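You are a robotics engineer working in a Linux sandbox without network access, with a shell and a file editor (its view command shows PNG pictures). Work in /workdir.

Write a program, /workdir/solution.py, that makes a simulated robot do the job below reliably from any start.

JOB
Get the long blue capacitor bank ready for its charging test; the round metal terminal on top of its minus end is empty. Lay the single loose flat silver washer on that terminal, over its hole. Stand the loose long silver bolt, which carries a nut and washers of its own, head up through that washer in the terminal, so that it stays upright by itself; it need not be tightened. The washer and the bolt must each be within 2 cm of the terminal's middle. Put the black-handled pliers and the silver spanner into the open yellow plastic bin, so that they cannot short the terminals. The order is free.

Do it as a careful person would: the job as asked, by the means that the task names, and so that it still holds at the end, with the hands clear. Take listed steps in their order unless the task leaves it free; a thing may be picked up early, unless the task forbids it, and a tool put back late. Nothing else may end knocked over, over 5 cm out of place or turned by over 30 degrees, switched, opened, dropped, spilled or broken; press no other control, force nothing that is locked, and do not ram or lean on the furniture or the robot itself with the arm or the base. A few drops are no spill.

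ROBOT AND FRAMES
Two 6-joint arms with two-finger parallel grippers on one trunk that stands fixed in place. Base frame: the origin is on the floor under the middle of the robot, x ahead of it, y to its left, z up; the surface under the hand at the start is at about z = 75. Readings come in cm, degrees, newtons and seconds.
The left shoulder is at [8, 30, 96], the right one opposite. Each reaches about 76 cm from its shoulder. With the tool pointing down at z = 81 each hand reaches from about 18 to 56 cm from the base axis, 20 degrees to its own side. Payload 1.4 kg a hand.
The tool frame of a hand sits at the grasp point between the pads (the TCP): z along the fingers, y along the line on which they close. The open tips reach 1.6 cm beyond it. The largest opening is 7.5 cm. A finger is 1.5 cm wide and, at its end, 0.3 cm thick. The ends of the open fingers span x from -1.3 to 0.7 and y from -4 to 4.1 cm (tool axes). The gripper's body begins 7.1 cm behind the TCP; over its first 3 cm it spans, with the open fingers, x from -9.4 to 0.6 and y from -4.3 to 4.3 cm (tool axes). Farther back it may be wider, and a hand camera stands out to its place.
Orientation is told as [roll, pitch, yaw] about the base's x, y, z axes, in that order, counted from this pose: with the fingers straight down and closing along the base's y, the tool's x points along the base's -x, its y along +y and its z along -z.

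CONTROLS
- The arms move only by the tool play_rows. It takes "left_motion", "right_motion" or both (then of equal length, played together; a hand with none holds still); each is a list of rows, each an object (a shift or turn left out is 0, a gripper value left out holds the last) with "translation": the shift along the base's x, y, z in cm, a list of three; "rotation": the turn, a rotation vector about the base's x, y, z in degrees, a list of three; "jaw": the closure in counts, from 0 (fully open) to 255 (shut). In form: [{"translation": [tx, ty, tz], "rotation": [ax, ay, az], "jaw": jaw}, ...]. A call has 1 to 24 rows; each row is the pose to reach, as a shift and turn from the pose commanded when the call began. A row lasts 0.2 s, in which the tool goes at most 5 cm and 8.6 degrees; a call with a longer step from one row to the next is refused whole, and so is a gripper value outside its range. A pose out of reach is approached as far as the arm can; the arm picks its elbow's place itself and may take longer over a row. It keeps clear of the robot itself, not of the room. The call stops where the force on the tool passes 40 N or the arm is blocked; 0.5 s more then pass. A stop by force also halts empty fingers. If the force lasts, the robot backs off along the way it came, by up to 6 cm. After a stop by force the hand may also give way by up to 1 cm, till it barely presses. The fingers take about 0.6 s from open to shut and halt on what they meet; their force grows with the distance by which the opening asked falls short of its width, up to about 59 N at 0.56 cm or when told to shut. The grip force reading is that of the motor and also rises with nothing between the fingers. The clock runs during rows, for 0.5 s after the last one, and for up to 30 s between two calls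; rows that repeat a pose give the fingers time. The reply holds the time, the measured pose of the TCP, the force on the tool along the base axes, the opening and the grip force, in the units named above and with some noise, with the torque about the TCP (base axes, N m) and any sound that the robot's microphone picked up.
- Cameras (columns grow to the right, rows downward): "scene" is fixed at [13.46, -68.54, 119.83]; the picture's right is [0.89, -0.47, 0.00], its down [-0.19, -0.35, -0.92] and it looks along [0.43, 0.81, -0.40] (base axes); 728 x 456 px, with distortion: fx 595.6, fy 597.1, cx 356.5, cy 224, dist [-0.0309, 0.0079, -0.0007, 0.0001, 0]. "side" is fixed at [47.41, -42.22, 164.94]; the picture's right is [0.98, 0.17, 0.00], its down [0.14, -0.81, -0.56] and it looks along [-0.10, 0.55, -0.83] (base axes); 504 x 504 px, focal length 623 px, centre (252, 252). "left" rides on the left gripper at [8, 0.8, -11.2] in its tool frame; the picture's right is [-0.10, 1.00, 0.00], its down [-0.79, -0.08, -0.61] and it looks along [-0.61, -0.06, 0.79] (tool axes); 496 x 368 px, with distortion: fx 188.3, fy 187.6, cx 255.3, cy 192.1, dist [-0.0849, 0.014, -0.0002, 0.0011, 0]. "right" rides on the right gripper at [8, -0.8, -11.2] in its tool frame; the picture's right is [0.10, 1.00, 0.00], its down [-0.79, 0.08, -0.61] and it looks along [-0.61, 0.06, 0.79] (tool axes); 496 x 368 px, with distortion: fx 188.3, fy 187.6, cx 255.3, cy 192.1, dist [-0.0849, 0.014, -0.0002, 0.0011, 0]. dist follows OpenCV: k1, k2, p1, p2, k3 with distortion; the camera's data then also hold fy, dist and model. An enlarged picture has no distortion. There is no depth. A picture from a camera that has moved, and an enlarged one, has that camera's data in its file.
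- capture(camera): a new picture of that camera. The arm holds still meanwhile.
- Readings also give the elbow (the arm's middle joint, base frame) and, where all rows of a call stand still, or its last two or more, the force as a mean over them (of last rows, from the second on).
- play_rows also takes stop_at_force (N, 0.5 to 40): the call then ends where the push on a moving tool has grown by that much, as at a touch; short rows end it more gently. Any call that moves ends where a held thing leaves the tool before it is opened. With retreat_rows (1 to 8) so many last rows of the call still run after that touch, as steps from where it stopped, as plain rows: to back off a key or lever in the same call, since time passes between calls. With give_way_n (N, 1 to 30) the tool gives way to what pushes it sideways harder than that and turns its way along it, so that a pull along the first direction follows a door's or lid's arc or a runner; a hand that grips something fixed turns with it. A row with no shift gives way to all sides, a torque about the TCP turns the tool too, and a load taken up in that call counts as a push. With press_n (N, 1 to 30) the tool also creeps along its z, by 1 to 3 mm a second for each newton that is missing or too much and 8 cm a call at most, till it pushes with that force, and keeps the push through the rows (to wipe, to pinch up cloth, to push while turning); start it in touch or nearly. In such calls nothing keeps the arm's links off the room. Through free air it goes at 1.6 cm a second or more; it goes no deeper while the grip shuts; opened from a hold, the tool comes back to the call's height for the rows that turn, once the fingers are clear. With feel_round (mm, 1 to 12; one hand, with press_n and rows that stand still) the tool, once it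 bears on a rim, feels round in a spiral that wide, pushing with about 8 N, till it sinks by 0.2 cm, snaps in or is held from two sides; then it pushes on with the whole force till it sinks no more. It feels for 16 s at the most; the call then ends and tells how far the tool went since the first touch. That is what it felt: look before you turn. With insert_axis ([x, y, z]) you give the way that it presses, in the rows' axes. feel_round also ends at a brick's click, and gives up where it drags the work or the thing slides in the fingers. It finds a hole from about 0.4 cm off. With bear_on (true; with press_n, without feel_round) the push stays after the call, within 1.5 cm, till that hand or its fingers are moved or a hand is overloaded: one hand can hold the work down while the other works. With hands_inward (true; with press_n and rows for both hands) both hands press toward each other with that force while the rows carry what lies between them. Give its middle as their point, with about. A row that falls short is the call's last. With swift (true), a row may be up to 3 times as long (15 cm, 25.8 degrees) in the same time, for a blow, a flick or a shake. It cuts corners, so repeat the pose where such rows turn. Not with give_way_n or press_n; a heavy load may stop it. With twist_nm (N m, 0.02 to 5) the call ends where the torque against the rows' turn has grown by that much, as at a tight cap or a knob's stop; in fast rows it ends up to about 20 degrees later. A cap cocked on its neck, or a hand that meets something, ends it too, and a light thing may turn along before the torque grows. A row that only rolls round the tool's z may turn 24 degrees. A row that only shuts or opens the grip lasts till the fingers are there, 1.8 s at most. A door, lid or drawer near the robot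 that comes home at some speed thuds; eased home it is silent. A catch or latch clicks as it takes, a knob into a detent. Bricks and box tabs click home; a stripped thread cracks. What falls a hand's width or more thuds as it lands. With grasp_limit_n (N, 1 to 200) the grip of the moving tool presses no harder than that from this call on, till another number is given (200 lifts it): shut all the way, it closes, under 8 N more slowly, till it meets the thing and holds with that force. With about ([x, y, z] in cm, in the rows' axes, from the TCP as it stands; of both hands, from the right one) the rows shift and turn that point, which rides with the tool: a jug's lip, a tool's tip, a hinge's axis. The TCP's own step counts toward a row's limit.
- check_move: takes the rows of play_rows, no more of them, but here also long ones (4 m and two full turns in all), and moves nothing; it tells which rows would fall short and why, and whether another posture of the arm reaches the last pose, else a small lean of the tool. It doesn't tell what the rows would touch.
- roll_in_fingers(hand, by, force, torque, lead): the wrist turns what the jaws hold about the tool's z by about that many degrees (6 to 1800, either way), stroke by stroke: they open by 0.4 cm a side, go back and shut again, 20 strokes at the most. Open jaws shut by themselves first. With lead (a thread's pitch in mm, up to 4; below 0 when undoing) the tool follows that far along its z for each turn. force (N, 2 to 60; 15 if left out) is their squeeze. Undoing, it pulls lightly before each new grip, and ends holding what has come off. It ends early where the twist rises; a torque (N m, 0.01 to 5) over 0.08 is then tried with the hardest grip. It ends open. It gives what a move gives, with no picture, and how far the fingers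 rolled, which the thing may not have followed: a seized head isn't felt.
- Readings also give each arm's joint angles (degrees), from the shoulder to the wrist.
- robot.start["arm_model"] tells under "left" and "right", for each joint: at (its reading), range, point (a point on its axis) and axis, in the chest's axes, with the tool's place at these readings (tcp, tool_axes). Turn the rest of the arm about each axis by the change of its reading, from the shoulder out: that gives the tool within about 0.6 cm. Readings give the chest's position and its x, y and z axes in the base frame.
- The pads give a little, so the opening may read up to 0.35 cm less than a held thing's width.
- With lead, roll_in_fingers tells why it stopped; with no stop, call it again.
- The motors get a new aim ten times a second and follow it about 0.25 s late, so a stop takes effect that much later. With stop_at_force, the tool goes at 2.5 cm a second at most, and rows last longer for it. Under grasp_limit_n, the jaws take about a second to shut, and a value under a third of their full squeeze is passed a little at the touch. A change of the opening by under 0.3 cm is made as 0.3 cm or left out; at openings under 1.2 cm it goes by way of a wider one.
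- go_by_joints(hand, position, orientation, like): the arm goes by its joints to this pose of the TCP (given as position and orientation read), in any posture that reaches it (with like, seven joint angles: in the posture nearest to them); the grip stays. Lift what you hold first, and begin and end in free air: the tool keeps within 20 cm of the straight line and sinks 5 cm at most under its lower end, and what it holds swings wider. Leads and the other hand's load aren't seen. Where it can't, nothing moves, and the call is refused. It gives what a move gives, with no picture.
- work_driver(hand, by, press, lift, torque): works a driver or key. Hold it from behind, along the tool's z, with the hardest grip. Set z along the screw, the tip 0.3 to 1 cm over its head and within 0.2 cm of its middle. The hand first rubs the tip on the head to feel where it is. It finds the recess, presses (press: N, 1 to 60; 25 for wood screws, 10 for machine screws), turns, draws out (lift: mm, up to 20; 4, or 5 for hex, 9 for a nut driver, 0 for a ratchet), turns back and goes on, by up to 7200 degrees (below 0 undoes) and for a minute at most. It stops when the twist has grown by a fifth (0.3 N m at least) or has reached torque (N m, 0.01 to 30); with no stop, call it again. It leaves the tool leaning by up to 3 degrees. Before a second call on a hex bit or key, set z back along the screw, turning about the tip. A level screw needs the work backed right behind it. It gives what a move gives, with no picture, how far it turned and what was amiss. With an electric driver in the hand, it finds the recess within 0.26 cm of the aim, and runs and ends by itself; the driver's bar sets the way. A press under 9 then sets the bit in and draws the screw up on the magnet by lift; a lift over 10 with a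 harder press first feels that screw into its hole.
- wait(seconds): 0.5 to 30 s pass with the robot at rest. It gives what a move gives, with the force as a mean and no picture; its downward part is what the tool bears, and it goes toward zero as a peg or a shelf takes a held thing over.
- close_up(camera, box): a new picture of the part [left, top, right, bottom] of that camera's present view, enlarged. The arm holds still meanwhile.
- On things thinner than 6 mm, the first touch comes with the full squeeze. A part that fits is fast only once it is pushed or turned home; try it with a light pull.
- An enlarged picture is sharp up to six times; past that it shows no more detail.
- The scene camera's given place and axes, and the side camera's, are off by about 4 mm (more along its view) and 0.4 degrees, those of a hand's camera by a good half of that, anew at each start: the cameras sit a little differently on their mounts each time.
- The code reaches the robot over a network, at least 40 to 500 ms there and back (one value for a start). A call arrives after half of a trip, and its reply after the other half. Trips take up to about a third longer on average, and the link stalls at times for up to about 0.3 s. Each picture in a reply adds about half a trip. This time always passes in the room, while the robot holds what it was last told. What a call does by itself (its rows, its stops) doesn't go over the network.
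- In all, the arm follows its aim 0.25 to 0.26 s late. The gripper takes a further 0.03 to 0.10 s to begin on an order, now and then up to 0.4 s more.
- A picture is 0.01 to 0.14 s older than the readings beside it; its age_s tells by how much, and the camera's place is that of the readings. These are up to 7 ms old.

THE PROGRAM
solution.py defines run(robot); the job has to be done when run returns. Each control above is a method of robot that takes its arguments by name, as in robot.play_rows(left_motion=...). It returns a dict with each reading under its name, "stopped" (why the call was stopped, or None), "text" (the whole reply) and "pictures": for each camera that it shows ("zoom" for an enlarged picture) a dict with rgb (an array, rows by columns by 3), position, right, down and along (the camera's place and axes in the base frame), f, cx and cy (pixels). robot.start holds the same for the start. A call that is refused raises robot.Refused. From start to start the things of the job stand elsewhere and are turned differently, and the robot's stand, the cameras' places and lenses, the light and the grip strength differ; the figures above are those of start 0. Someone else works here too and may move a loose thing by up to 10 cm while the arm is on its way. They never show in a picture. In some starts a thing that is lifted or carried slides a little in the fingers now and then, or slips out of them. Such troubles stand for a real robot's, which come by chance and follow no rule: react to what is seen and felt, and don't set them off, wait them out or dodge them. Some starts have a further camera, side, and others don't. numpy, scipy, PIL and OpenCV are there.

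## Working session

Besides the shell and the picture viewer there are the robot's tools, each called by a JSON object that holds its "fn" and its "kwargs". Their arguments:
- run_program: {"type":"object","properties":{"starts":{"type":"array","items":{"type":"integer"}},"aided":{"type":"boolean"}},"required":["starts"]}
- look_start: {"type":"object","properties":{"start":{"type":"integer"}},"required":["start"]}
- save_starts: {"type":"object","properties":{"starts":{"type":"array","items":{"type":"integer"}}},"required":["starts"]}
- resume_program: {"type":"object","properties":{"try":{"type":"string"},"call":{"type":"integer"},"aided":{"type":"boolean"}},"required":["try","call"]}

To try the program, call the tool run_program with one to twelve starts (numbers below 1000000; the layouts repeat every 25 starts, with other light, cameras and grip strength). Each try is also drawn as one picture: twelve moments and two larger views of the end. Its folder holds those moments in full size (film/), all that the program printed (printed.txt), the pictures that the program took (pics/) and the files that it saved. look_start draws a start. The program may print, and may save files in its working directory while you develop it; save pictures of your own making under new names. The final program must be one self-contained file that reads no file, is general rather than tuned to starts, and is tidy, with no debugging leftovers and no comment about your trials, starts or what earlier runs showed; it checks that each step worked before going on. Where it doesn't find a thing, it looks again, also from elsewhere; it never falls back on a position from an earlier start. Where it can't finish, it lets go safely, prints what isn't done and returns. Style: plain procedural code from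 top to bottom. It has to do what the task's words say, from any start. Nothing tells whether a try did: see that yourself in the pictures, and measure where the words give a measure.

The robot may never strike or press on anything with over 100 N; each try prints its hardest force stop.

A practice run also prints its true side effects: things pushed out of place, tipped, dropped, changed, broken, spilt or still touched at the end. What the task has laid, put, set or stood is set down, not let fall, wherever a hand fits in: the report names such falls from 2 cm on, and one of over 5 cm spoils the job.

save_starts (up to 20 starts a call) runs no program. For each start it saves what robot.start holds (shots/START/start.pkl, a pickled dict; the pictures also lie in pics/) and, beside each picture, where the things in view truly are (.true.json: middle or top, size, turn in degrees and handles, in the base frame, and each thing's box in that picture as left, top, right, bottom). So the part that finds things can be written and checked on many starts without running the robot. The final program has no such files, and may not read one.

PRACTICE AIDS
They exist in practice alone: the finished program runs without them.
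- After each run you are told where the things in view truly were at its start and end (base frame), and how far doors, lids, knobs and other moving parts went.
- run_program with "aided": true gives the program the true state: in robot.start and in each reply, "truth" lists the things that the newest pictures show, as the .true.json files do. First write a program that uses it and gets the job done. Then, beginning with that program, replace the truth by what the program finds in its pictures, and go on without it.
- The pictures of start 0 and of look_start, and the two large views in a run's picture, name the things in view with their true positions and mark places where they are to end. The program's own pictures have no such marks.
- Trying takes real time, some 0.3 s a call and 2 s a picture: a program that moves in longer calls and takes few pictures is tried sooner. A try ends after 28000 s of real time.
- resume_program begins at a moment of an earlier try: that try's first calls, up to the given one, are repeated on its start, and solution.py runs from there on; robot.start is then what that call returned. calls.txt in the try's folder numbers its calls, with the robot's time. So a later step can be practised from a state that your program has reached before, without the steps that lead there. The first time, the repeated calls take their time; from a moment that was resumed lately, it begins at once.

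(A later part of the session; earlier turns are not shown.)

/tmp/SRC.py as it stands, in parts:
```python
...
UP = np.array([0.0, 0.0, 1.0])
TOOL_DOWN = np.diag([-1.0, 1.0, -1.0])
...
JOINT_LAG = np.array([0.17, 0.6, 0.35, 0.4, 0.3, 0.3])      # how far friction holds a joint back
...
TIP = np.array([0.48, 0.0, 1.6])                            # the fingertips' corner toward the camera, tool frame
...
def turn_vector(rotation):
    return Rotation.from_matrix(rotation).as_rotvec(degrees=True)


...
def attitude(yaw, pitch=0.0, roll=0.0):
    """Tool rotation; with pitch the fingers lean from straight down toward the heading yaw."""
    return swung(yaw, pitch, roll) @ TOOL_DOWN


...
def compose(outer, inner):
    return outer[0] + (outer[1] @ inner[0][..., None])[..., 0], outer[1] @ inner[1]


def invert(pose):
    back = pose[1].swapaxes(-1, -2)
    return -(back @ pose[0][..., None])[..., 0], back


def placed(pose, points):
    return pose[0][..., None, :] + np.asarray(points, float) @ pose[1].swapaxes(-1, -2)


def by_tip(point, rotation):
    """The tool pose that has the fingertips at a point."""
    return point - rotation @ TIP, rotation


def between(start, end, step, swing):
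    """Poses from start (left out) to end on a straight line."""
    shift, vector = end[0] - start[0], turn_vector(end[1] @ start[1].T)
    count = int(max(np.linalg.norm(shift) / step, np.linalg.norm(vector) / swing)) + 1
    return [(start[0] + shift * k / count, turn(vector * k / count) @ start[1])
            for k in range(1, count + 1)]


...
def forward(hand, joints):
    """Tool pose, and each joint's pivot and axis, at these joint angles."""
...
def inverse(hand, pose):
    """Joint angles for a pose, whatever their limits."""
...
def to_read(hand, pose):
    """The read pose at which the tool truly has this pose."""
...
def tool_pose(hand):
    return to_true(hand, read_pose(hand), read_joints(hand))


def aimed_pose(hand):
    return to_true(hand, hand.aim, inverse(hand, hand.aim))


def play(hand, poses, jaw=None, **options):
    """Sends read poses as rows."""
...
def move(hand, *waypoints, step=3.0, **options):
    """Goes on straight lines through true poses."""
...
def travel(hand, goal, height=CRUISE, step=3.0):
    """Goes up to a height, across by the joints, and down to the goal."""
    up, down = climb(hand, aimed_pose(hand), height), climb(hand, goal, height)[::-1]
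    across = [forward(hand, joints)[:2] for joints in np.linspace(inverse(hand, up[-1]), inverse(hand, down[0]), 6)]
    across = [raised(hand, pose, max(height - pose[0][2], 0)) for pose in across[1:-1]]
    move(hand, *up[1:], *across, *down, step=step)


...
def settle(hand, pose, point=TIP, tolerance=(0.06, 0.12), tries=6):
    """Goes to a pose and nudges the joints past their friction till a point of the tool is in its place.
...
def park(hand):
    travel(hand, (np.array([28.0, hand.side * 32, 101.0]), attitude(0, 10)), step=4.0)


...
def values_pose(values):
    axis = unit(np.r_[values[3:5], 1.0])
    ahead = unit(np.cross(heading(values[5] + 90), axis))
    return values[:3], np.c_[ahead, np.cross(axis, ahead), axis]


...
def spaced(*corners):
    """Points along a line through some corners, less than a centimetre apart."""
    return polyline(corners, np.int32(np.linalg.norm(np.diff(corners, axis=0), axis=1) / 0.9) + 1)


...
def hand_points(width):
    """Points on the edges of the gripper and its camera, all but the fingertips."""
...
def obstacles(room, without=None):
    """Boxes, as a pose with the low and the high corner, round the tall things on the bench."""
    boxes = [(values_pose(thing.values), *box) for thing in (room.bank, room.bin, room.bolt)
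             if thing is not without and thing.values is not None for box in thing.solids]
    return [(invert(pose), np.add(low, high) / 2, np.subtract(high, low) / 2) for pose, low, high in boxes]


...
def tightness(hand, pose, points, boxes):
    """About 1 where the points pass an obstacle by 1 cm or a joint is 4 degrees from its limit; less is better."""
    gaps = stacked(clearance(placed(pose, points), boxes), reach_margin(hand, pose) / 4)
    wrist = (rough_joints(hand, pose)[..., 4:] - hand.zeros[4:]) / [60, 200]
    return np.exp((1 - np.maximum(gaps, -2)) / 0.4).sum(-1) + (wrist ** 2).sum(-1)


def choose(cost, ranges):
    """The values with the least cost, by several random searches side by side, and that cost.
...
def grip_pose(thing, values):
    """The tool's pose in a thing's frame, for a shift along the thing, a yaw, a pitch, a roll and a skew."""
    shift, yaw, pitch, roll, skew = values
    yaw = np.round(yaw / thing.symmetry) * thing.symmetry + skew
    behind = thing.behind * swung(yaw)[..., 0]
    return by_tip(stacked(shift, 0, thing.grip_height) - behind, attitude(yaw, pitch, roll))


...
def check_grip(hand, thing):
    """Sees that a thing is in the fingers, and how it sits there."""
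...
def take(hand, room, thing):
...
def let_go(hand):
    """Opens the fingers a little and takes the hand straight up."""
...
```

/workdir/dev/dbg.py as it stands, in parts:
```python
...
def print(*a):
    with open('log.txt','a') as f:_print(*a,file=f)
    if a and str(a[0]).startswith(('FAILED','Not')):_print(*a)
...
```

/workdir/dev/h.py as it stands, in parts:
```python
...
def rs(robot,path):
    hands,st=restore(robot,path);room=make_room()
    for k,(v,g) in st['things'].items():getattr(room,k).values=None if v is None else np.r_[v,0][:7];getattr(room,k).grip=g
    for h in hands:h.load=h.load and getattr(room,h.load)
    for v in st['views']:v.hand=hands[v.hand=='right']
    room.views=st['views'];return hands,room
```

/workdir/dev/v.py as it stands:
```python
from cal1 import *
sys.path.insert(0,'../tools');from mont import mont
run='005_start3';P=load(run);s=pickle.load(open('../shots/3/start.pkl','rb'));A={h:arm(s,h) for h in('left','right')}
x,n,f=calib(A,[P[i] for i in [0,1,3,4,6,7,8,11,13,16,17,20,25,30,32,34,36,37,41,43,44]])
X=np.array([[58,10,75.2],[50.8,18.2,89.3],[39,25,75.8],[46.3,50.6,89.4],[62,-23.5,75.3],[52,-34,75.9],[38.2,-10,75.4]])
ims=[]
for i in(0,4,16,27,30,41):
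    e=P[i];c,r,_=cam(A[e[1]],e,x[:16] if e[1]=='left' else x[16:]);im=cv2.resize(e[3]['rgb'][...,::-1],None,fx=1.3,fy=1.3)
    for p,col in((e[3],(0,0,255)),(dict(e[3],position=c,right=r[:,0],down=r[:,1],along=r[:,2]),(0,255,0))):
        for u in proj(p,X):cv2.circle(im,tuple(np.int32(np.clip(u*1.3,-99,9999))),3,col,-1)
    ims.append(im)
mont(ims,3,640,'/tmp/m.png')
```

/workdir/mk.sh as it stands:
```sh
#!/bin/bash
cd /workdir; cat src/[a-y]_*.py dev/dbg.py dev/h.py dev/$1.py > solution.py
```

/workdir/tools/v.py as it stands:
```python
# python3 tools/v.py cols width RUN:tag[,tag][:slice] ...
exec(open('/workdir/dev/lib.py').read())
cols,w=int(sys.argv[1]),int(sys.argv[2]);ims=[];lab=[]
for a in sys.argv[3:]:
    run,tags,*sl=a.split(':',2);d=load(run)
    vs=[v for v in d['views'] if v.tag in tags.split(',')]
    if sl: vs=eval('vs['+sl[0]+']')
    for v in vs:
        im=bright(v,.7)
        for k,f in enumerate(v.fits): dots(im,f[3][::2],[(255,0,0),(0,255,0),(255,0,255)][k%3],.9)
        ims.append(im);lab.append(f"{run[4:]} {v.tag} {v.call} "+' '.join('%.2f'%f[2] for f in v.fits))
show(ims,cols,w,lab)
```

```bash
cd /workdir && for f in e8 e9 e10 e11 f2; do echo "## $f"; cat dev/$f.py; done; for r in 015_start1 016_start1 017_start1 018_start1 019_start1; do echo "## $r"; head -c 2500 runs/$r/printed.txt; done
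```

```text
## e8
def go(robot):
    (L,),S=restore(robot,'/workdir/runs/012_start1/at_bolt.pkl');T,w,b,pitch=S['T'],S['w'],S['b'],S['pitch'];B=b[:3].copy();TAG[0]='bolt'
    for attempt in range(5):
        print('width',set_jaw(L,1.9,5),set_jaw(L,0,5),set_jaw(L,0,200),L.reading['left_gripper_force'])
        b,q=see(L,bolt_outline,b,[.15,.15,.15,.03,.03,4],3.5,b[:3]+4*UP);print('bolt',b[:3]-B,b[3:],round(q,2),'tip-head',tip_now(L)-b[:3]-6.2*tilted(b[3:5]))
        p,Q=tool_pose(L);held=(Q.T@(b[:3]-p),Q.T@tilted(b[3:5]))
        ok=move(L,(p+3*UP,Q),step=1);print(attempt,ok,tool_pose(L)[0]-p,opening(L))
        held=in_hand(L,held,B)
        if opening(L)>.5:
            goal=tip_pose(B,Q,held[0]);move(L,goal,step=1);settle(L,goal,held[0]);held=in_hand(L,held,B)
        set_jaw(L,3.3)
        b,q=see(L,bolt_outline,b,[.4,.4,.15,.01,.01,10],3.5,b[:3]+4*UP);print(q,state(robot))
        if q<.35:return
        yaw=(b[5]+30+80)%60-80;Rb=attitude(yaw,pitch)
        for d in(7.4,6.35):
            goal=tip_pose(b[:3]+d*tilted(b[3:5])-.4*heading(yaw),Rb);move(L,goal,step=1);left=settle(L,goal,TIP,tries=2 if d>8 else 6)
            b,q=see(L,bolt_outline,b,[.15,.15,.15,.01,.01,4],3.5,b[:3]+4*UP)
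## e9
def go(robot):
    (L,),S=restore(robot,'/workdir/runs/014_start1/hover.pkl');T,w,held,pitch=S['T'],S['w'],S['held'],S['pitch'];TAG[0]='ins'
    def in_hand(held):
        v=look(L,tool_pose(L)[0]-5*UP,5);p,Q=v.tool;a=Q@held[1]
        b,q=fit_outline([v],bolt_outline,np.r_[p+Q@held[0],a[:2]/a[2],bearing(-Q[:,0])+30],[.1,.1,.1,.02,.02,4])
        held=(Q.T@(b[:3]-p),Q.T@tilted(b[3:5]));print('   held',*held,b[3:5],round(q,2),opening(L),'tip-T',b[:3]-T,truth(robot,'minus terminal bolt')['centre'],truth(robot,'minus terminal bolt')['tilt'],truth(robot,'washer')['centre'],truth(robot,'supercapacitor bank')['centre']);return held
    def hole_outline(values,view):
        top=np.r_[values[:2],T[2]]
        return strokes(arc(view,top,UP,.41,-80,80))
    set_jaw(L,0,200)
    w,q=see(L,washer_outline,w,[.1,.1,.1,.01,.01],1.5);print('w',w[:3]-T,q)
    T=T.copy();T[2]=w[2]-.25
    h,q=fit_outline([LOG[-1]],hole_outline,w[:2],[.15,.15]);print('hole-w',h-w[:2],q);T[:2]=h
    R=attitude(-10,pitch)
    for X in(w[:3]+.3*UP,w[:3]-.15*UP,T+.1*UP):
        goal=tip_pose(X,R,held[0]);move(L,goal,step=1);print('left',settle(L,goal,held[0],tries=6));held=in_hand(held)
    checkpoint('in_bore',[L],T=T,w=w,held=held,pitch=pitch)
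    p0=read_pose(L)[0]
    L.reading=robot.play_rows(left_motion=[{}]*4,press_n=3,feel_round=3,insert_axis=[0,0,-1]);print(L.reading['text'],read_pose(L)[0]-p0)
    held=in_hand(held)
    for k in range(6):
        L.reading=robot.play_rows(left_motion=[{'translation':[0,0,.5]}]*3);print(read_pose(L)[0]-p0,L.reading['left_ft_force'])
    held=in_hand(held)
## e10
def go(robot):
    (L,),S=restore(robot,'/workdir/runs/016_start1/in_bore.pkl');T,w,held,pitch=S['T'],S['w'],S['held'],S['pitch'];TAG[0]='ins'
    p,Q=tool_pose(L);X=p+Q@held[0];T=X
    move(L,tip_pose(X,Q,held[0]),step=.3);held=in_hand(L,held,T);print(truth(robot,'minus terminal bolt'))
    head=Q.T@(X+6.4*UP-p)
    for k in range(6):
        p,Q=tool_pose(L)
        move(L,tip_pose(X+(6.4-.5)*UP,turn([0,0,-60])@Q,head),step=2);print(k,L.reading['left_wrist_torque'],L.reading['left_ft_force'])
        move(L,tip_pose(X+6.4*UP,turn([0,0,-60])@Q,head),step=2)
        set_jaw(L,2.6);look(L,X+3*UP,4.5);print('open',state(robot),truth(robot,'minus terminal bolt')['yaw'])
        goal=tip_pose(X+6.4*UP,Q,head);move(L,goal,step=2);settle(L,goal,head,tries=3);print(set_jaw(L,0,25))
    set_jaw(L,3.3);p,Q=tool_pose(L);move(L,(p+3*UP,Q));look(L,X+3*UP,4.5);print(truth(robot,'minus terminal bolt'))
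## e11
def go(robot):
    R=make_hand(robot,'right');L=make_hand(robot,'left')
    move(R,(R.tcp+[0,0,8],R.tool))
    sc=make_view(robot.start['pictures']['scene'])
    out=[]
    for k,(P,yaw,w) in enumerate((((33,-22,97),-25,3),((33,-22,97),65,3),((33,-22,97),65,7.5))):
        move(R,(np.array(P,float),attitude(yaw,0)));set_jaw(R,w);come_to_rest(R)
        r=robot.capture(camera='scene');v=make_view(r['pictures']['scene']);v.tool=read_pose(R);v.tag='g';v.opening=opening(R);v.fits=[];v.call=0;LOG.append(v)
## f2
def go(robot):
    hands,room=rs(robot,'/workdir/runs/023_start0/mapped.pkl');L,R=hands;P=room.pliers
    for off,force in((-6.2,200),(-7.4,200),(-8.6,200),(-5.2,20),(-6.2,25)):
        print('=====',off,force);P.grips[0]=(off,off,off,1);P.force=force+.01*(force==20);P.opening=7.5
        try:
            take(R,room,P);p=aimed_pose(R);print('grip',invert(P.grip)[0],R.reading['right_gripper_force'])
            move(R,(p[0]+[0,-6,8],p[1]));move(R,(p[0]+[0,0,4],p[1]));check_grip(R,P);print('grip',invert(P.grip)[0])
            move(R,(p[0]-3.3*UP,p[1]),step=.7)
        except Failed as e:print('FAILED',e)
        let_go(R)
## 015_start1
w [-0.12 -0.09 -0.15] 0.4884082906259801
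hole-w [ 0.35 -0.09] 0.47036511008375426
OFF [0, 0]
left [0.05 0.02 0.02]
   held [ 1.22 -0.04  7.94] [-0.19  0.01 -0.98] [-0.    0.01] 0.54 1.19 tip-T [-0.06 -0.05  0.42] [40.8, 13.3, 92.9] 1 [40.5, 13.4, 89.4] [38.5, 29.9, 82.1]
t: 189.1 1.0]] [6.2, -2.2, 9.5]
   held [1.5  0.05 7.88] [-0.25 -0.01 -0.97] [-0.    0.01] 0.5 1.19 tip-T [ 0.1  -0.2   0.21] [40.9, 13.2, 92.9] 0 [40.5, 13.4, 89.4] [38.5, 29.9, 82.1]
   held [1.5  0.02 7.69] [-0.23 -0.   -0.97] [ 0.03 -0.01] 0.57 1.19 tip-T [-1.54  0.57  0.44] [39.5, 13.9, 92.9] 1 [39.5, 13.8, 89.3] [38.5, 29.9, 82.1]
OFF [0.1, 0]
left [ 1.66 -0.61  0.71]
   held [ 1.51 -0.01  7.59] [-0.22  0.   -0.98] [ 0.08 -0.03] 0.58 1.19 tip-T [-1.55  0.58 -0.1 ] [39.7, 13.8, 92.3] 5 [39.4, 13.8, 89.5] [38.5, 29.9, 82.1]
t: 221.8 1.0]] [2.1, 0.6, 8.9]
   held [ 1.67 -0.01  7.53] [-0.24  0.01 -0.97] [ 0.08 -0.02] 0.59 1.19 tip-T [-1.63  0.45 -0.18] [39.7, 13.7, 92.2] 5 [39.4, 13.8, 89.5] [38.5, 29.9, 82.1]
   held [ 1.65 -0.    7.54] [-0.24  0.   -0.97] [ 0.1  -0.04] 0.61 1.19 tip-T [-1.96  0.66 -0.02] [39.4, 13.9, 92.3] 6 [39.3, 13.9, 89.4] [38.5, 29.9, 82.1]
OFF [0, -0.15]
left [ 1.43 -0.52  0.63]
   held [1.81 0.07 7.51] [-0.27 -0.01 -0.96] [ 0.12 -0.04] 0.56 1.19 tip-T [-1.54  0.44 -0.13] [39.8, 13.6, 92.3] 8 [39.3, 13.9, 89.5] [38.5, 29.9, 82.1]
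t: 254.4 1.0]] [4.0, -1.8, 10.8]
   held [1.98 0.09 7.44] [-0.29 -0.01 -0.96] [ 0.13 -0.04] 0.57 1.19 tip-T [-1.6   0.38 -0.14] [39.8, 13.6, 92.3] 8 [39.3, 13.8, 89.6] [38.5, 29.9, 82.1]
   held [1.95 0.09 7.49] [-0.29 -0.01 -0.96] [ 0.15 -0.05] 0.55 1.19 tip-T [-1.57  0.37 -0.09] [39.9, 13.5, 92.3] 9 [39.2, 13.8, 89.6] [38.5, 29.9, 82.1]
OFF [-0.15, 0.1]
left [-1.02  0.29  0.71]
   held [ 2.01 -0.02  7.36] [-0.29  0.01 -0.96] [ 0.07 -0.02] 0.25 1.19 tip-T [ 0.74 -0.32 -0.24] [40.8, 13.2, 92.3] 28 [39.4, 13.7, 89.9] [38.5, 29.9, 82.1]
t: 274.0  [4.7, -1.4, 6.5]
   held [ 2.03 -0.06  7.29] [-0.31  0.01 -0.95] [ 0.05 -0.01] 0.2 1.19 tip-T [ 1.77 -0.62 -0.46] [41.3, 13.2, 92.2] 37 [39.4, 13.7, 89.8] [38.5, 29.9, 82.1]
   held [ 2.29 -0.08  7.28] [-0.34  0.01 -0.94] [ 0.14 -0.02] 0.25 1.19 tip-T [-0.18 -0.16 -0.11] [39.7, 13.5, 92.6] 39 [38.5, 13.9, 88.9] [38.5, 29.9, 82.1]
## 016_start1
w [-0.12 -0.07 -0.14] 0.45741704399308547
hole-w [-0.67  0.04] 0.41381277990461934
left [ 0.15 -0.14  0.09]
   held [ 1.24 -0.05  7.9 ] [-0.19  0.01 -0.98] [0.   0.01] 0.58 1.16 tip-T [0.5  0.08 0.58] [40.4, 13.5, 93.0] 1 [40.5, 13.4, 89.4] [38.5, 29.9, 82.1]
left [-0.28  0.03 -0.1 ]
   held [ 1.42 -0.03  7.84] [-0.21  0.   -0.98] [0.01 0.  ] 0.58 1.16 tip-T [ 0.76 -0.05  0.22] [40.8, 13.3, 92.7] 0 [40.6, 13.4, 89.4] [38.4, 29.9, 82.1]
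left [-0.78  0.16 -0.15]
   held [ 1.52 -0.01  7.82] [-0.23  0.   -0.97] [0.01 0.  ] 0.59 1.16 tip-T [ 0.71 -0.17  0.22] [40.8, 13.3, 92.7] 0 [40.6, 13.4, 89.4] [38.4, 29.9, 82.1]
checkpoint in_bore call 169
t: 215.9
left_position: [40.53, 12.73, 97.56]
left_orientation: [0.2, -16.8, -7.6]
left_ft_force: [-0.9, 0.8, 7.4]
left_mean force: [-0.23, 0.51, 6.29]
left_wrist_torque: [0.09, 0.11, -0.04]
left_width: 1.16
left_gripper_force: 59.2
left_joint angles: [26.9, 19.5, 0.0, 82.0, 62.6, 95.7, 18.6]
left_elbow: [15.61, 25.1, 120.9]
right_position: [39.77, -30.19, 88.49]
right_orientation: [-0.2, -0.2, 0.1]
right_ft_force: [-1.4, 0.5, 0.0]
right_mean force: [0.03, -0.06, -0.07]
right_wrist_torque: [-0.02, 0.01, -0.01]
right_width: 7.51
right_gripper_force: 0.0
right_joint angles: [-0.2, 26.7, 0.0, 93.2, 59.8, 90.2, -0.3]
right_elbow: [19.89, -30.01, 119.61]
left joints allow a turn about the tool's z of: [140.0, -100.0]
the left tool went since the first touch: [-0.01, 0.01, -0.02]
chest position: [0.01, -0.01, 96.01]
chest axes: [[1.0, 0.0, 0.0001], [0.0, 1.0, 0.0], [-0.0001, 0.0, 1.0]] [ 0.05  0.01 -0.11]
   held [ 1.63 -0.05  7.78] [-0.24  0.01 -0.97] [0.02 0.01] 0.58 1.16 tip-T [ 0.72 -0.19  0.1 ] [40.8, 13.3, 92.7] 0 [40.6, 13.4, 89.4] [38.4, 29.9, 82.1]
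[ 0.05  0.03 -0.08] [-4.7, 2.8, 2.5]
[ 0.05  0.02 -0.06] [-6.1, 3.7, -0.8]
[ 0.05  0.02 -0.06] [-4.0, 3.8, -1.9]
[ 0.04  0.04 -0.03] [-4.9, 3.2, -4.2]
[-0.12  0.05  0.64] [-4.0, 1.9, -3.0]
[-0.16  0.06  1.19] [-4.4, 2.6, -1.9]
   held [ 1.46 -0.07  7.87] [-0.22  0.01 -0.97] [0.03 0.  ] 0.56 1.16 tip-T [ 0.49 -0.12  1.4 ] [40.5, 13.4, 93.9] 1 [40.6, 13.4, 89.4] [38.4, 29.9, 82.1]
## 017_start1
['t: 218.2', "left joints allow a turn about the tool's z of: [140.0, -100.0]", 'the left tool went since the first touch: [0.0, -0.05, -0.06]'] [ 0.03 -0.23 -0.15] [4.7, 1.0, 8.8]
   held [ 1.37 -0.25  7.82] [-0.21  0.04 -0.98] [0.02 0.01] 0.6 1.16 tip-T [ 0.74 -0.35  0.11] [40.8, 13.3, 92.7] 0 [40.6, 13.4, 89.4] [38.4, 29.9, 82.1]
['t: 236.7', "left joints allow a turn about the tool's z of: [140.0, -100.0]", 'the left tool went since the first touch: [0.02, 0.01, -0.04]'] [ 0.07 -0.23 -0.21] [3.4, 1.2, 9.0]
   held [ 1.33 -0.23  7.75] [-0.2   0.04 -0.98] [0.01 0.01] 0.59 1.16 tip-T [ 0.75 -0.33  0.13] [40.8, 13.3, 92.7] 0 [40.6, 13.4, 89.4] [38.4, 29.9, 82.1]
## 018_start1
   held [ 1.61 -0.    7.8 ] [-0.24  0.   -0.97] [0.01 0.  ] 0.57 1.16 tip-T [ 0.05 -0.   -0.07] [40.8, 13.3, 92.7] 0 [40.6, 13.4, 89.4] [38.4, 29.9, 82.1]
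twist 10 [ 0.19  0.11 -0.11] [-4.0, 2.9, 2.9] [40.8, 13.3, 92.7] 0 [40.6, 13.4, 89.4] [38.4, 29.9, 82.1]
twist -10 [ 0.15  0.06 -0.1 ] [0.4, 0.3, 5.6] [40.8, 13.3, 92.7] 0 [40.6, 13.4, 89.4] [38.4, 29.9, 82.1]
twist 20 [ 0.21  0.13 -0.1 ] [-2.0, 1.3, 4.2] [40.8, 13.4, 92.7] 1 [40.6, 13.4, 89.4] [38.4, 29.9, 82.1]
twist -20 [ 0.11 -0.   -0.1 ] [3.1, -1.6, 7.3] [40.8, 13.3, 92.7] 0 [40.6, 13.4, 89.4] [38.4, 29.9, 82.1]
twist 0 [ 0.13  0.06 -0.12] [-2.3, 1.2, 3.7] [40.8, 13.3, 92.7] 0 [40.6, 13.4, 89.4] [38.4, 29.9, 82.1]
   held [ 1.68 -0.03  7.77] [-0.25  0.01 -0.97] [0.01 0.01] 0.59 1.16 tip-T [ 0.06  0.02 -0.08] [40.8, 13.3, 92.7] 0 [40.6, 13.4, 89.4] [38.4, 29.9, 82.1]
cone 4 0 [ 0.    0.39 -0.11] [-6.0, 4.5, 1.1] [40.8, 13.3, 92.7] 0 [40.6, 13.4, 89.4] [38.4, 29.9, 82.1]
cone 4 45 [-0.17  0.52 -0.1 ] [-4.5, 2.1, 1.7] [40.8, 13.3, 92.7] 0 [40.6, 13.4, 89.4] [38.4, 29.9, 82.1]
cone 4 90 [-0.36  0.26 -0.11] [-0.9, -2.2, 5.7] [40.8, 13.3, 92.7] 0 [40.6, 13.4, 89.4] [38.4, 29.9, 82.1]
cone 4 135 [-0.27 -0.07 -0.11] [2.1, -3.0, 6.8] [40.8, 13.3, 92.7] 0 [40.6, 13.4, 89.4] [38.4, 29.9, 82.1]
cone 4 180 [ 0.08 -0.28 -0.17] [-1.2, -0.1, 5.4] [40.8, 13.3, 92.7] 0 [40.6, 13.4, 89.4] [38.4, 29.9, 82.1]
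cone 4 225 [ 0.32 -0.4  -0.17] [3.8, -1.8, 6.8] [40.8, 13.3, 92.7] 0 [40.6, 13.4, 89.4] [38.4, 29.9, 82.1]
cone 4 270 [ 0.5  -0.12 -0.22] [0.1, 2.8, 3.7] [40.8, 13.3, 92.7] 0 [40.6, 13.4, 89.4] [38.4, 29.9, 82.1]
cone 4 315 [ 0.38  0.2  -0.21] [-4.2, 5.0, 0.9] [40.8, 13.3, 92.7] 0 [40.6, 13.4, 89.4] [38.4, 29.9, 82.1]
   held [ 1.74 -0.11  7.65] [-0.26  0.02 -0.97] [0.02 0.01] 0.58 1.16 tip-T [ 0.12  0.11 -0.11] [40.8, 13.3, 92.7] 0 [40.6, 13.4, 89.4] [38.4, 29.9, 82.1]
cone 8 0 [-0.14  0.76 -0.05] [-3.7, 5.8, 2.7] [40.8, 13.3, 92.7] 0 [40.6, 13.4, 89.4] [38.4, 29.9, 82.1]
cone 8 45 [-0.64  0.81  0.02] [-7.6, 4.1, 0.9] [40.8, 13.3, 92.7] 0 [40.6, 13.4, 89.4] [38.4, 29.9, 82.1]
cone 8 90 [-0.93  0.2   0.04] [-0.8, -1.0, 7.0] [40.8, 13.3, 92.7] 0 [40.6, 13.4, 89.4] [38.4, 29.9, 82.1]
cone 8 135 [-0.69 -0.49 -0.01] [4.3, -4.3, 8.2] [40.8, 13.3, 92.7] 0 [40.6, 13.4, 89.4] [38.4, 29.9, 82.1]
cone 8 180 [-0.02 -0.79 -0.02] [1.7, -3.4, 6.9] [40.8, 13.3, 92.7] 0 [40.6, 13.4, 89.4] [38.4, 29.9, 82.1]
cone 8 225 [ 0.56 -0.76 -0.02] [2.8, -1.1, 6.5] [40.8, 13.3, 92.7] 0 [40.6, 13.4, 89.4] [38.4, 29.9, 82.1]
cone 8 270 [ 0.87 ## 019_start1
   held [ 1.52 -0.02  7.81] [-0.23  0.   -0.97] [0.01 0.  ] 0.58 1.16 tip-T [0.07 0.01 0.02] [40.8, 13.3, 92.7] 0 [40.6, 13.4, 89.4] [38.4, 29.9, 82.1]
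{'name': 'minus terminal bolt', 'centre': [40.8, 13.3, 92.7], 'size': [1.8, 1.8, 6.8], 'yaw': -34.0, 'tilt': 0, 'foot_top_z': [89.3, 96.1]}
0 [-0.13, 0.09, 0.06] [-2.1, 2.5, 0.0]
open [40.8, 13.3, 92.6] 0 [40.6, 13.4, 89.4] [38.4, 29.9, 82.1] -93.0
1.22
1 [-0.02, -0.02, 0.08] [1.7, -0.3, 4.1]
open [40.8, 13.3, 92.6] 0 [40.6, 13.4, 89.4] [38.4, 29.9, 82.1] -153.0
1.22
2 [-0.04, 0.15, 0.04] [3.6, -0.7, 4.6]
open [40.8, 13.3, 92.6] 0 [40.6, 13.4, 89.4] [38.4, 29.9, 82.1] 148.0
1.22
3 [-0.04, 0.08, 0.08] [2.9, -1.3, 3.4]
open [40.8, 13.3, 92.6] 0 [40.6, 13.4, 89.4] [38.4, 29.9, 82.1] 87.0
1.22
4 [-0.1, 0.12, 0.07] [3.3, -1.2, 4.2]
open [40.8, 13.3, 92.6] 0 [40.6, 13.4, 89.4] [38.4, 29.9, 82.1] 28.0
1.19
5 [-0.01, 0.0, 0.05] [2.7, -1.3, 4.7]
open [40.8, 13.3, 92.5] 0 [40.6, 13.4, 89.4] [38.4, 29.9, 82.1] -31.0
1.19
{'name': 'minus terminal bolt', 'centre': [40.8, 13.3, 92.5], 'size': [1.8, 1.8, 6.8], 'yaw': -33.0, 'tilt': 0, 'foot_top_z': [89.2, 95.9]}
```

```bash
cd /workdir && cat > dev/f3.py <<'E'
def plan_grip(hand,room,thing):
    def cost(values):
        return tightness(hand,compose(values_pose(thing.values),grip_pose(thing,values)),points,obstacles(room,thing))
    points=np.vstack([hand_points(thing.opening),spaced(hand.camera[0],TIP)[:-3]])
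    values,t=choose(cost,thing.grips)
    return grip_pose(thing,values),values[4]
def led(hand,*way,step=1.):
    poses=[hand.aim]
    for w in way:poses+=between(poses[-1],to_read(hand,w),step,3)
    joints=np.array([inverse(hand,p) for p in poses])
    lead=JOINT_LAG*np.clip(np.diff(joints,axis=0)/.05,-1,1)
    rows=[forward(hand,q)[:2] for q in joints[1:]+lead]
    play(hand,rows+rows[-1:]+poses[-1:])
def go(robot):
    hands,room=rs(robot,'/workdir/runs/023_start0/mapped.pkl');L,R=hands;P=room.pliers
    for h,X,y in((L,np.array([40,14,97.]),-20),(R,np.array([34,-22,84.]),20)):
        p=by_tip(X,attitude(y,14));travel(h,p)
        for f in(move,led):
            settle(h,p);out=[]
            for dz in(1,3,0,-.5,-2,-1.5,0):
                f(h,(p[0]+dz*UP,p[1]),step=.7);out.append(placed(tool_pose(h),[TIP])[0]-X-dz*UP)
            print(h.name,f.__name__,np.array(out).T)
        park(h)
    for off in(-1.6,1.0,1.7):
        print('=====',off);P.grips[0]=(off,off,off,1);P.grips[2]=(24,38,24,30)
        try:
            take(R,room,P);p=aimed_pose(R);print('grip',invert(P.grip)[0],turn_vector(P.grip[1]@TOOL_DOWN),R.reading['right_gripper_force'])
            move(R,(p[0]+[-2,-3,8],p[1]));move(R,(p[0]+[0,0,2],p[1]));check_grip(R,P);print('grip',invert(P.grip)[0],turn_vector(P.grip[1]@TOOL_DOWN))
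            move(R,(p[0]+[0,0,-3.3],p[1]),step=.7)
        except Failed as e:print('FAILED',e)
        let_go(R)
E
./mk.sh f3
```

```text
(no output)
```

{"fn": "resume_program", "kwargs": {"try": "023_start0", "call": 77, "aided": true}}

```text
start 0: the program ran to its end; ended at 361 s after 153 calls; force stops 0; side effects: none; picture: runs/025_start0/film.png
truly, at the start (base frame, cm): washer middle [53.0, 10.0, 75.1], turned -90.0 degrees; supercapacitor bank middle [43.5, 34.9, 82.1], turned -82.0 degrees; minus terminal bolt middle [34.0, 25.0, 78.4], turned -90.0 degrees; pliers middle [38.8, 10.1, 75.6], turned 81.0 degrees; parts bin middle [53.9, -8.2, 81.2], turned 91.0 degrees; spanner middle [36.0, -9.0, 75.4], turned -90.0 degrees; minus terminal nut middle [34.0, 25.0, 76.5], turned to 90.0 degrees (shut 0.0, open 12470.0); minus terminal washer middle [34.0, 25.0, 75.8], slid to -0.02 (shut 0.0, open 4.3); marker pen middle [47.0, -34.0, 75.9], turned 7.0 degrees; pen middle [45.0, -41.0, 75.5], turned -6.0 degrees; glass fuse middle [57.0, -23.5, 75.3], turned -65.0 degrees; plus terminal washer middle [41.3, 50.6, 89.4], slid to -0.0 (shut 0.0, open 2.7); plus spring washer middle [41.3, 50.6, 89.6], slid to 0.03 (shut 0.0, open 2.8); plus terminal nut middle [41.3, 50.6, 90.0], turned to 90.0 degrees (shut 0.0, open 7862.0); plus terminal bolt middle [41.3, 50.6, 91.1], turned -82.0 degrees; pliers handle middle [36.7, 10.3, 75.6], turned to 5.0 degrees (shut 0.0, open 34.0)
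truly, at the end (base frame, cm): washer middle [53.0, 10.0, 75.1], turned -90.0 degrees; supercapacitor bank middle [43.5, 34.9, 82.1], turned -82.0 degrees; minus terminal bolt middle [34.0, 25.0, 78.4], turned -90.0 degrees; pliers middle [36.9, 10.0, 75.6], turned 60.0 degrees; parts bin middle [53.9, -8.2, 81.2], turned 91.0 degrees; spanner middle [36.0, -9.0, 75.4], turned -90.0 degrees; pliers handle middle [35.2, 10.7, 75.6], turned to 0.0 degrees (shut 0.0, open 34.0); plus terminal bolt middle [41.3, 50.6, 91.1], turned -82.0 degrees; minus terminal nut middle [34.0, 25.0, 76.5], turned to 90.0 degrees (shut 0.0, open 12470.0); minus spring washer middle [34.0, 25.0, 76.1], slid to 0.03 (shut 0.0, open 4.4); plus terminal nut middle [41.3, 50.6, 90.0], turned to 90.0 degrees (shut 0.0, open 7862.0); minus terminal washer middle [34.0, 25.0, 75.8], slid to -0.02 (shut 0.0, open 4.3); plus terminal washer middle [41.3, 50.6, 89.4], slid to -0.0 (shut 0.0, open 2.7); black alligator clip lever middle [45.2, 4.0, 75.6], turned to -0.0 degrees (shut 0.0, open 38.0); black alligator clip middle [45.9, 4.3, 75.6], turned 138.0 degrees; black banana plug middle [60.1, 23.2, 78.3], turned -97.0 degrees
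truly, parts that move: minus terminal nut turns from 0 (shut) to 12470 (open) degrees: 90 at the start, 90 to 90 on the way, 90 at the end; minus terminal washer slides from 0 (shut) to 43 (open) mm: -0.2 at the start, -0.2 to -0.2 on the way, -0.2 at the end; plus terminal washer slides from 0 (shut) to 27 (open) mm: -0 at the start, -0 to -0 on the way, -0 at the end; plus spring washer slides from 0 (shut) to 28 (open) mm: 0.3 at the start, 0.3 to 0.3 on the way, 0.3 at the end; plus terminal nut turns from 0 (shut) to 7862 (open) degrees: 90 at the start, 90 to 90 on the way, 90 at the end; pliers handle turns from 0 (shut) to 34 (open) degrees: 5 at the start, -0 to 5 on the way, 0 at the end; black alligator clip lever turns from 0 (shut) to 38 (open) degrees: -0 at the start, -0 to -0 on the way, -0 at the end; minus spring washer slides from 0 (shut) to 44 (open) mm: 0.3 at the start, 0.3 to 0.3 on the way, 0.3 at the end
FAILED the pliers is not in the fingers
```

```bash
cd /workdir && cat runs/025_start0/log.txt | cut -c1-230; python3 tools/v.py 4 450 025_start0:pliers
```

```text
left move [[-0.12 -0.05  0.03  0.02  0.03 -0.1  -0.08]
 [ 0.13  0.05  0.08  0.08  0.01  0.09  0.09]
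 [-0.24  0.15  0.02 -0.03 -0.   -0.41 -0.47]]
left led [[ 0.03 -0.15 -0.1  -0.08 -0.06 -0.22 -0.14]
 [ 0.01  0.14 -0.01  0.04  0.01  0.11  0.01]
 [-0.09 -0.08 -0.03 -0.05 -0.26 -0.21 -0.15]]
right move [[-0.37 -0.24  0.29  0.2   0.3   0.02 -0.27]
 [-0.14 -0.14  0.04  0.03  0.01 -0.06 -0.16]
 [-0.49 -0.39  0.35  0.39  0.38 -0.12 -0.47]]
right led [[-0.15  0.03 -0.06  0.02  0.   -0.11 -0.04]
 [-0.08 -0.01 -0.08  0.01 -0.03 -0.01 -0.02]
 [-0.04  0.04  0.01  0.06  0.04  0.11  0.08]]
===== -1.6
  131 pliers ok   0.52 [37.96 13.22 76.1   0.    0.   77.66 -0.18] d [-0.04 -0.44  0.5  -2.34] w 7.5 tip [33.81  5.44 97.56] [38.8, 10.1, 75.6] 81.0 0
  plan [ -1.6 -11.9  34.3  -0.4  -1.9] 0.1
  135 pliers ok   0.47 [38.34 13.56 75.62  0.    0.   78.97 -0.84] d [ 0.38  0.34 -0.48  1.32] w 4.0 tip [37.76 11.87 81.65] [38.8, 10.1, 75.6] 81.0 0
  139 pliers ok   0.45 [38.26 13.41 75.79  0.    0.   79.29 -0.33] d [-0.08 -0.15  0.17  0.32] w 4.0 tip [37.94 12.06 77.28] [38.8, 10.1, 75.6] 81.0 0
  145 pliers ok   0.37 [38.16 13.47 75.82  0.    0.   79.15 -0.31] d [-0.1   0.06  0.02 -0.14] w 4.0 tip [37.86 11.88 75.63] [38.8, 10.1, 75.6] 81.0 0
  153 pliers ok   0.44 [38.15 13.48 75.72  0.01  0.02 79.85  5.2 ] d [-0.01  0.01 -0.09  2.55] w 2.63 tip [37.97 12.15 75.34] [38.7, 10.1, 75.6] 79.0 0
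  157 pliers ok   0.59 [37.29 12.38 76.58  0.05  0.04 79.75  5.43] d [ 0.    0.    0.03 -0.17] w 2.62 tip [37.1  11.04 76.24] [37.8, 9.0, 76.4] 79.0 3
grip [-0.85  0.1   2.02] [ -2.16 -35.15  -2.  ] 57.5
  162 pliers ok   0.65 [37.61 12.56 79.71  0.05  0.02 79.22  4.97] d [ 0.08  0.07 -0.05 -0.54] w 2.63 tip [37.33 11.17 79.39] [37.9, 9.2, 79.6] 79.0 2
grip [-0.9   0.04  2.11] [ -2.33 -34.55  -1.39]
===== 1.0
  169 pliers ok   0.44 [37.32 12.25 78.5   0.05  0.02 77.56  6.15] d [-0.29 -0.31 -1.21 -1.66] w 3.92 tip [33.98  5.25 97.47] [38.5, 9.9, 75.6] 79.0 0
  plan [ 1.  -2.  38.  -0.7 -4.6] 0.3
  173 pliers ok   0.39 [37.62 11.53 77.21  0.05  0.02 77.66  5.06] d [ 0.3  -0.72 -1.29  0.1 ] w 3.92 tip [37.37 13.58 83.96] [38.5, 9.9, 75.6] 79.0 0
  178 pliers ok   0.36 [37.78 11.55 77.23  0.05  0.02 78.28 11.53] d [0.16 0.02 0.02 0.62] w 3.92 tip [37.55 12.53 78.86] [38.5, 9.9, 75.6] 79.0 0
  183 pliers ok   0.33 [37.87 11.61 76.91  0.05  0.02 78.39 12.1 ] d [ 0.09  0.06 -0.32  0.11] w 3.92 tip [37.79 12.47 76.92] [38.5, 9.9, 75.6] 79.0 0
FAILED the pliers is not in the fingers
===== 1.7
  195 pliers ok   0.53 [37.94 13.14 76.47  0.05  0.02 78.36  4.83] d [ 0.07  1.53 -0.44  4.55] w 1.3 tip [33.55  4.16 96.54] [38.5, 9.9, 75.6] 79.0 0
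  plan [  1.7  51.7  38.   -4.  -14. ] 2.8
  199 pliers ok   0.42 [37.74 12.69 76.15  0.05  0.02 76.34  7.48] d [-0.2  -0.45 -0.31 -2.02] w 4.0 tip [38.6  14.97 82.18] [38.5, 9.9, 75.6] 79.0 0
  203 pliers ok   0.43 [37.64 12.68 76.    0.05  0.02 77.23  8.64] d [-0.11 -0.01 -0.15  0.9 ] w 4.0 tip [38.12 14.19 77.89] [38.5, 9.9, 75.6] 79.0 0
  207 pliers ok   0.31 [37.75 12.97 75.87  0.05  0.02 77.18  9.07] d [ 0.12  0.3  -0.13 -0.05] w 4.0 tip [38.02 14.34 75.88] [38.5, 9.9, 75.6] 79.0 0
  216 pliers ok   0.46 [37.54 13.31 75.79  0.05  0.04 60.95  7.31] d [-0.22  0.34 -0.08 -2.22] w 2.38 tip [38.46 14.98 75.34] [36.9, 10.2, 75.7] 60.0 3
  221 pliers ok   0.44 [37.08 12.6  76.24  0.13 -0.   62.11  9.38] d [ 0.21  0.28 -0.51  1.13] w 2.38 tip [37.78 13.97 76.22] [36.2, 9.2, 76.0] 60.0 4
grip [ 1.74 -0.05  0.72] [ -7.98 -37.03   1.22] 52.0
  226 pliers ok   0.44 [37.69 13.48 78.49  0.13 -0.17 61.89  8.26] d [ 0.53  0.92 -1.44 -0.16] w 2.38 tip [37.86 13.93 79.92] [36.5, 9.5, 78.3] 61.0 20
grip [ 1.67 -0.04  2.51] [-12.17 -29.3    2.13]
```

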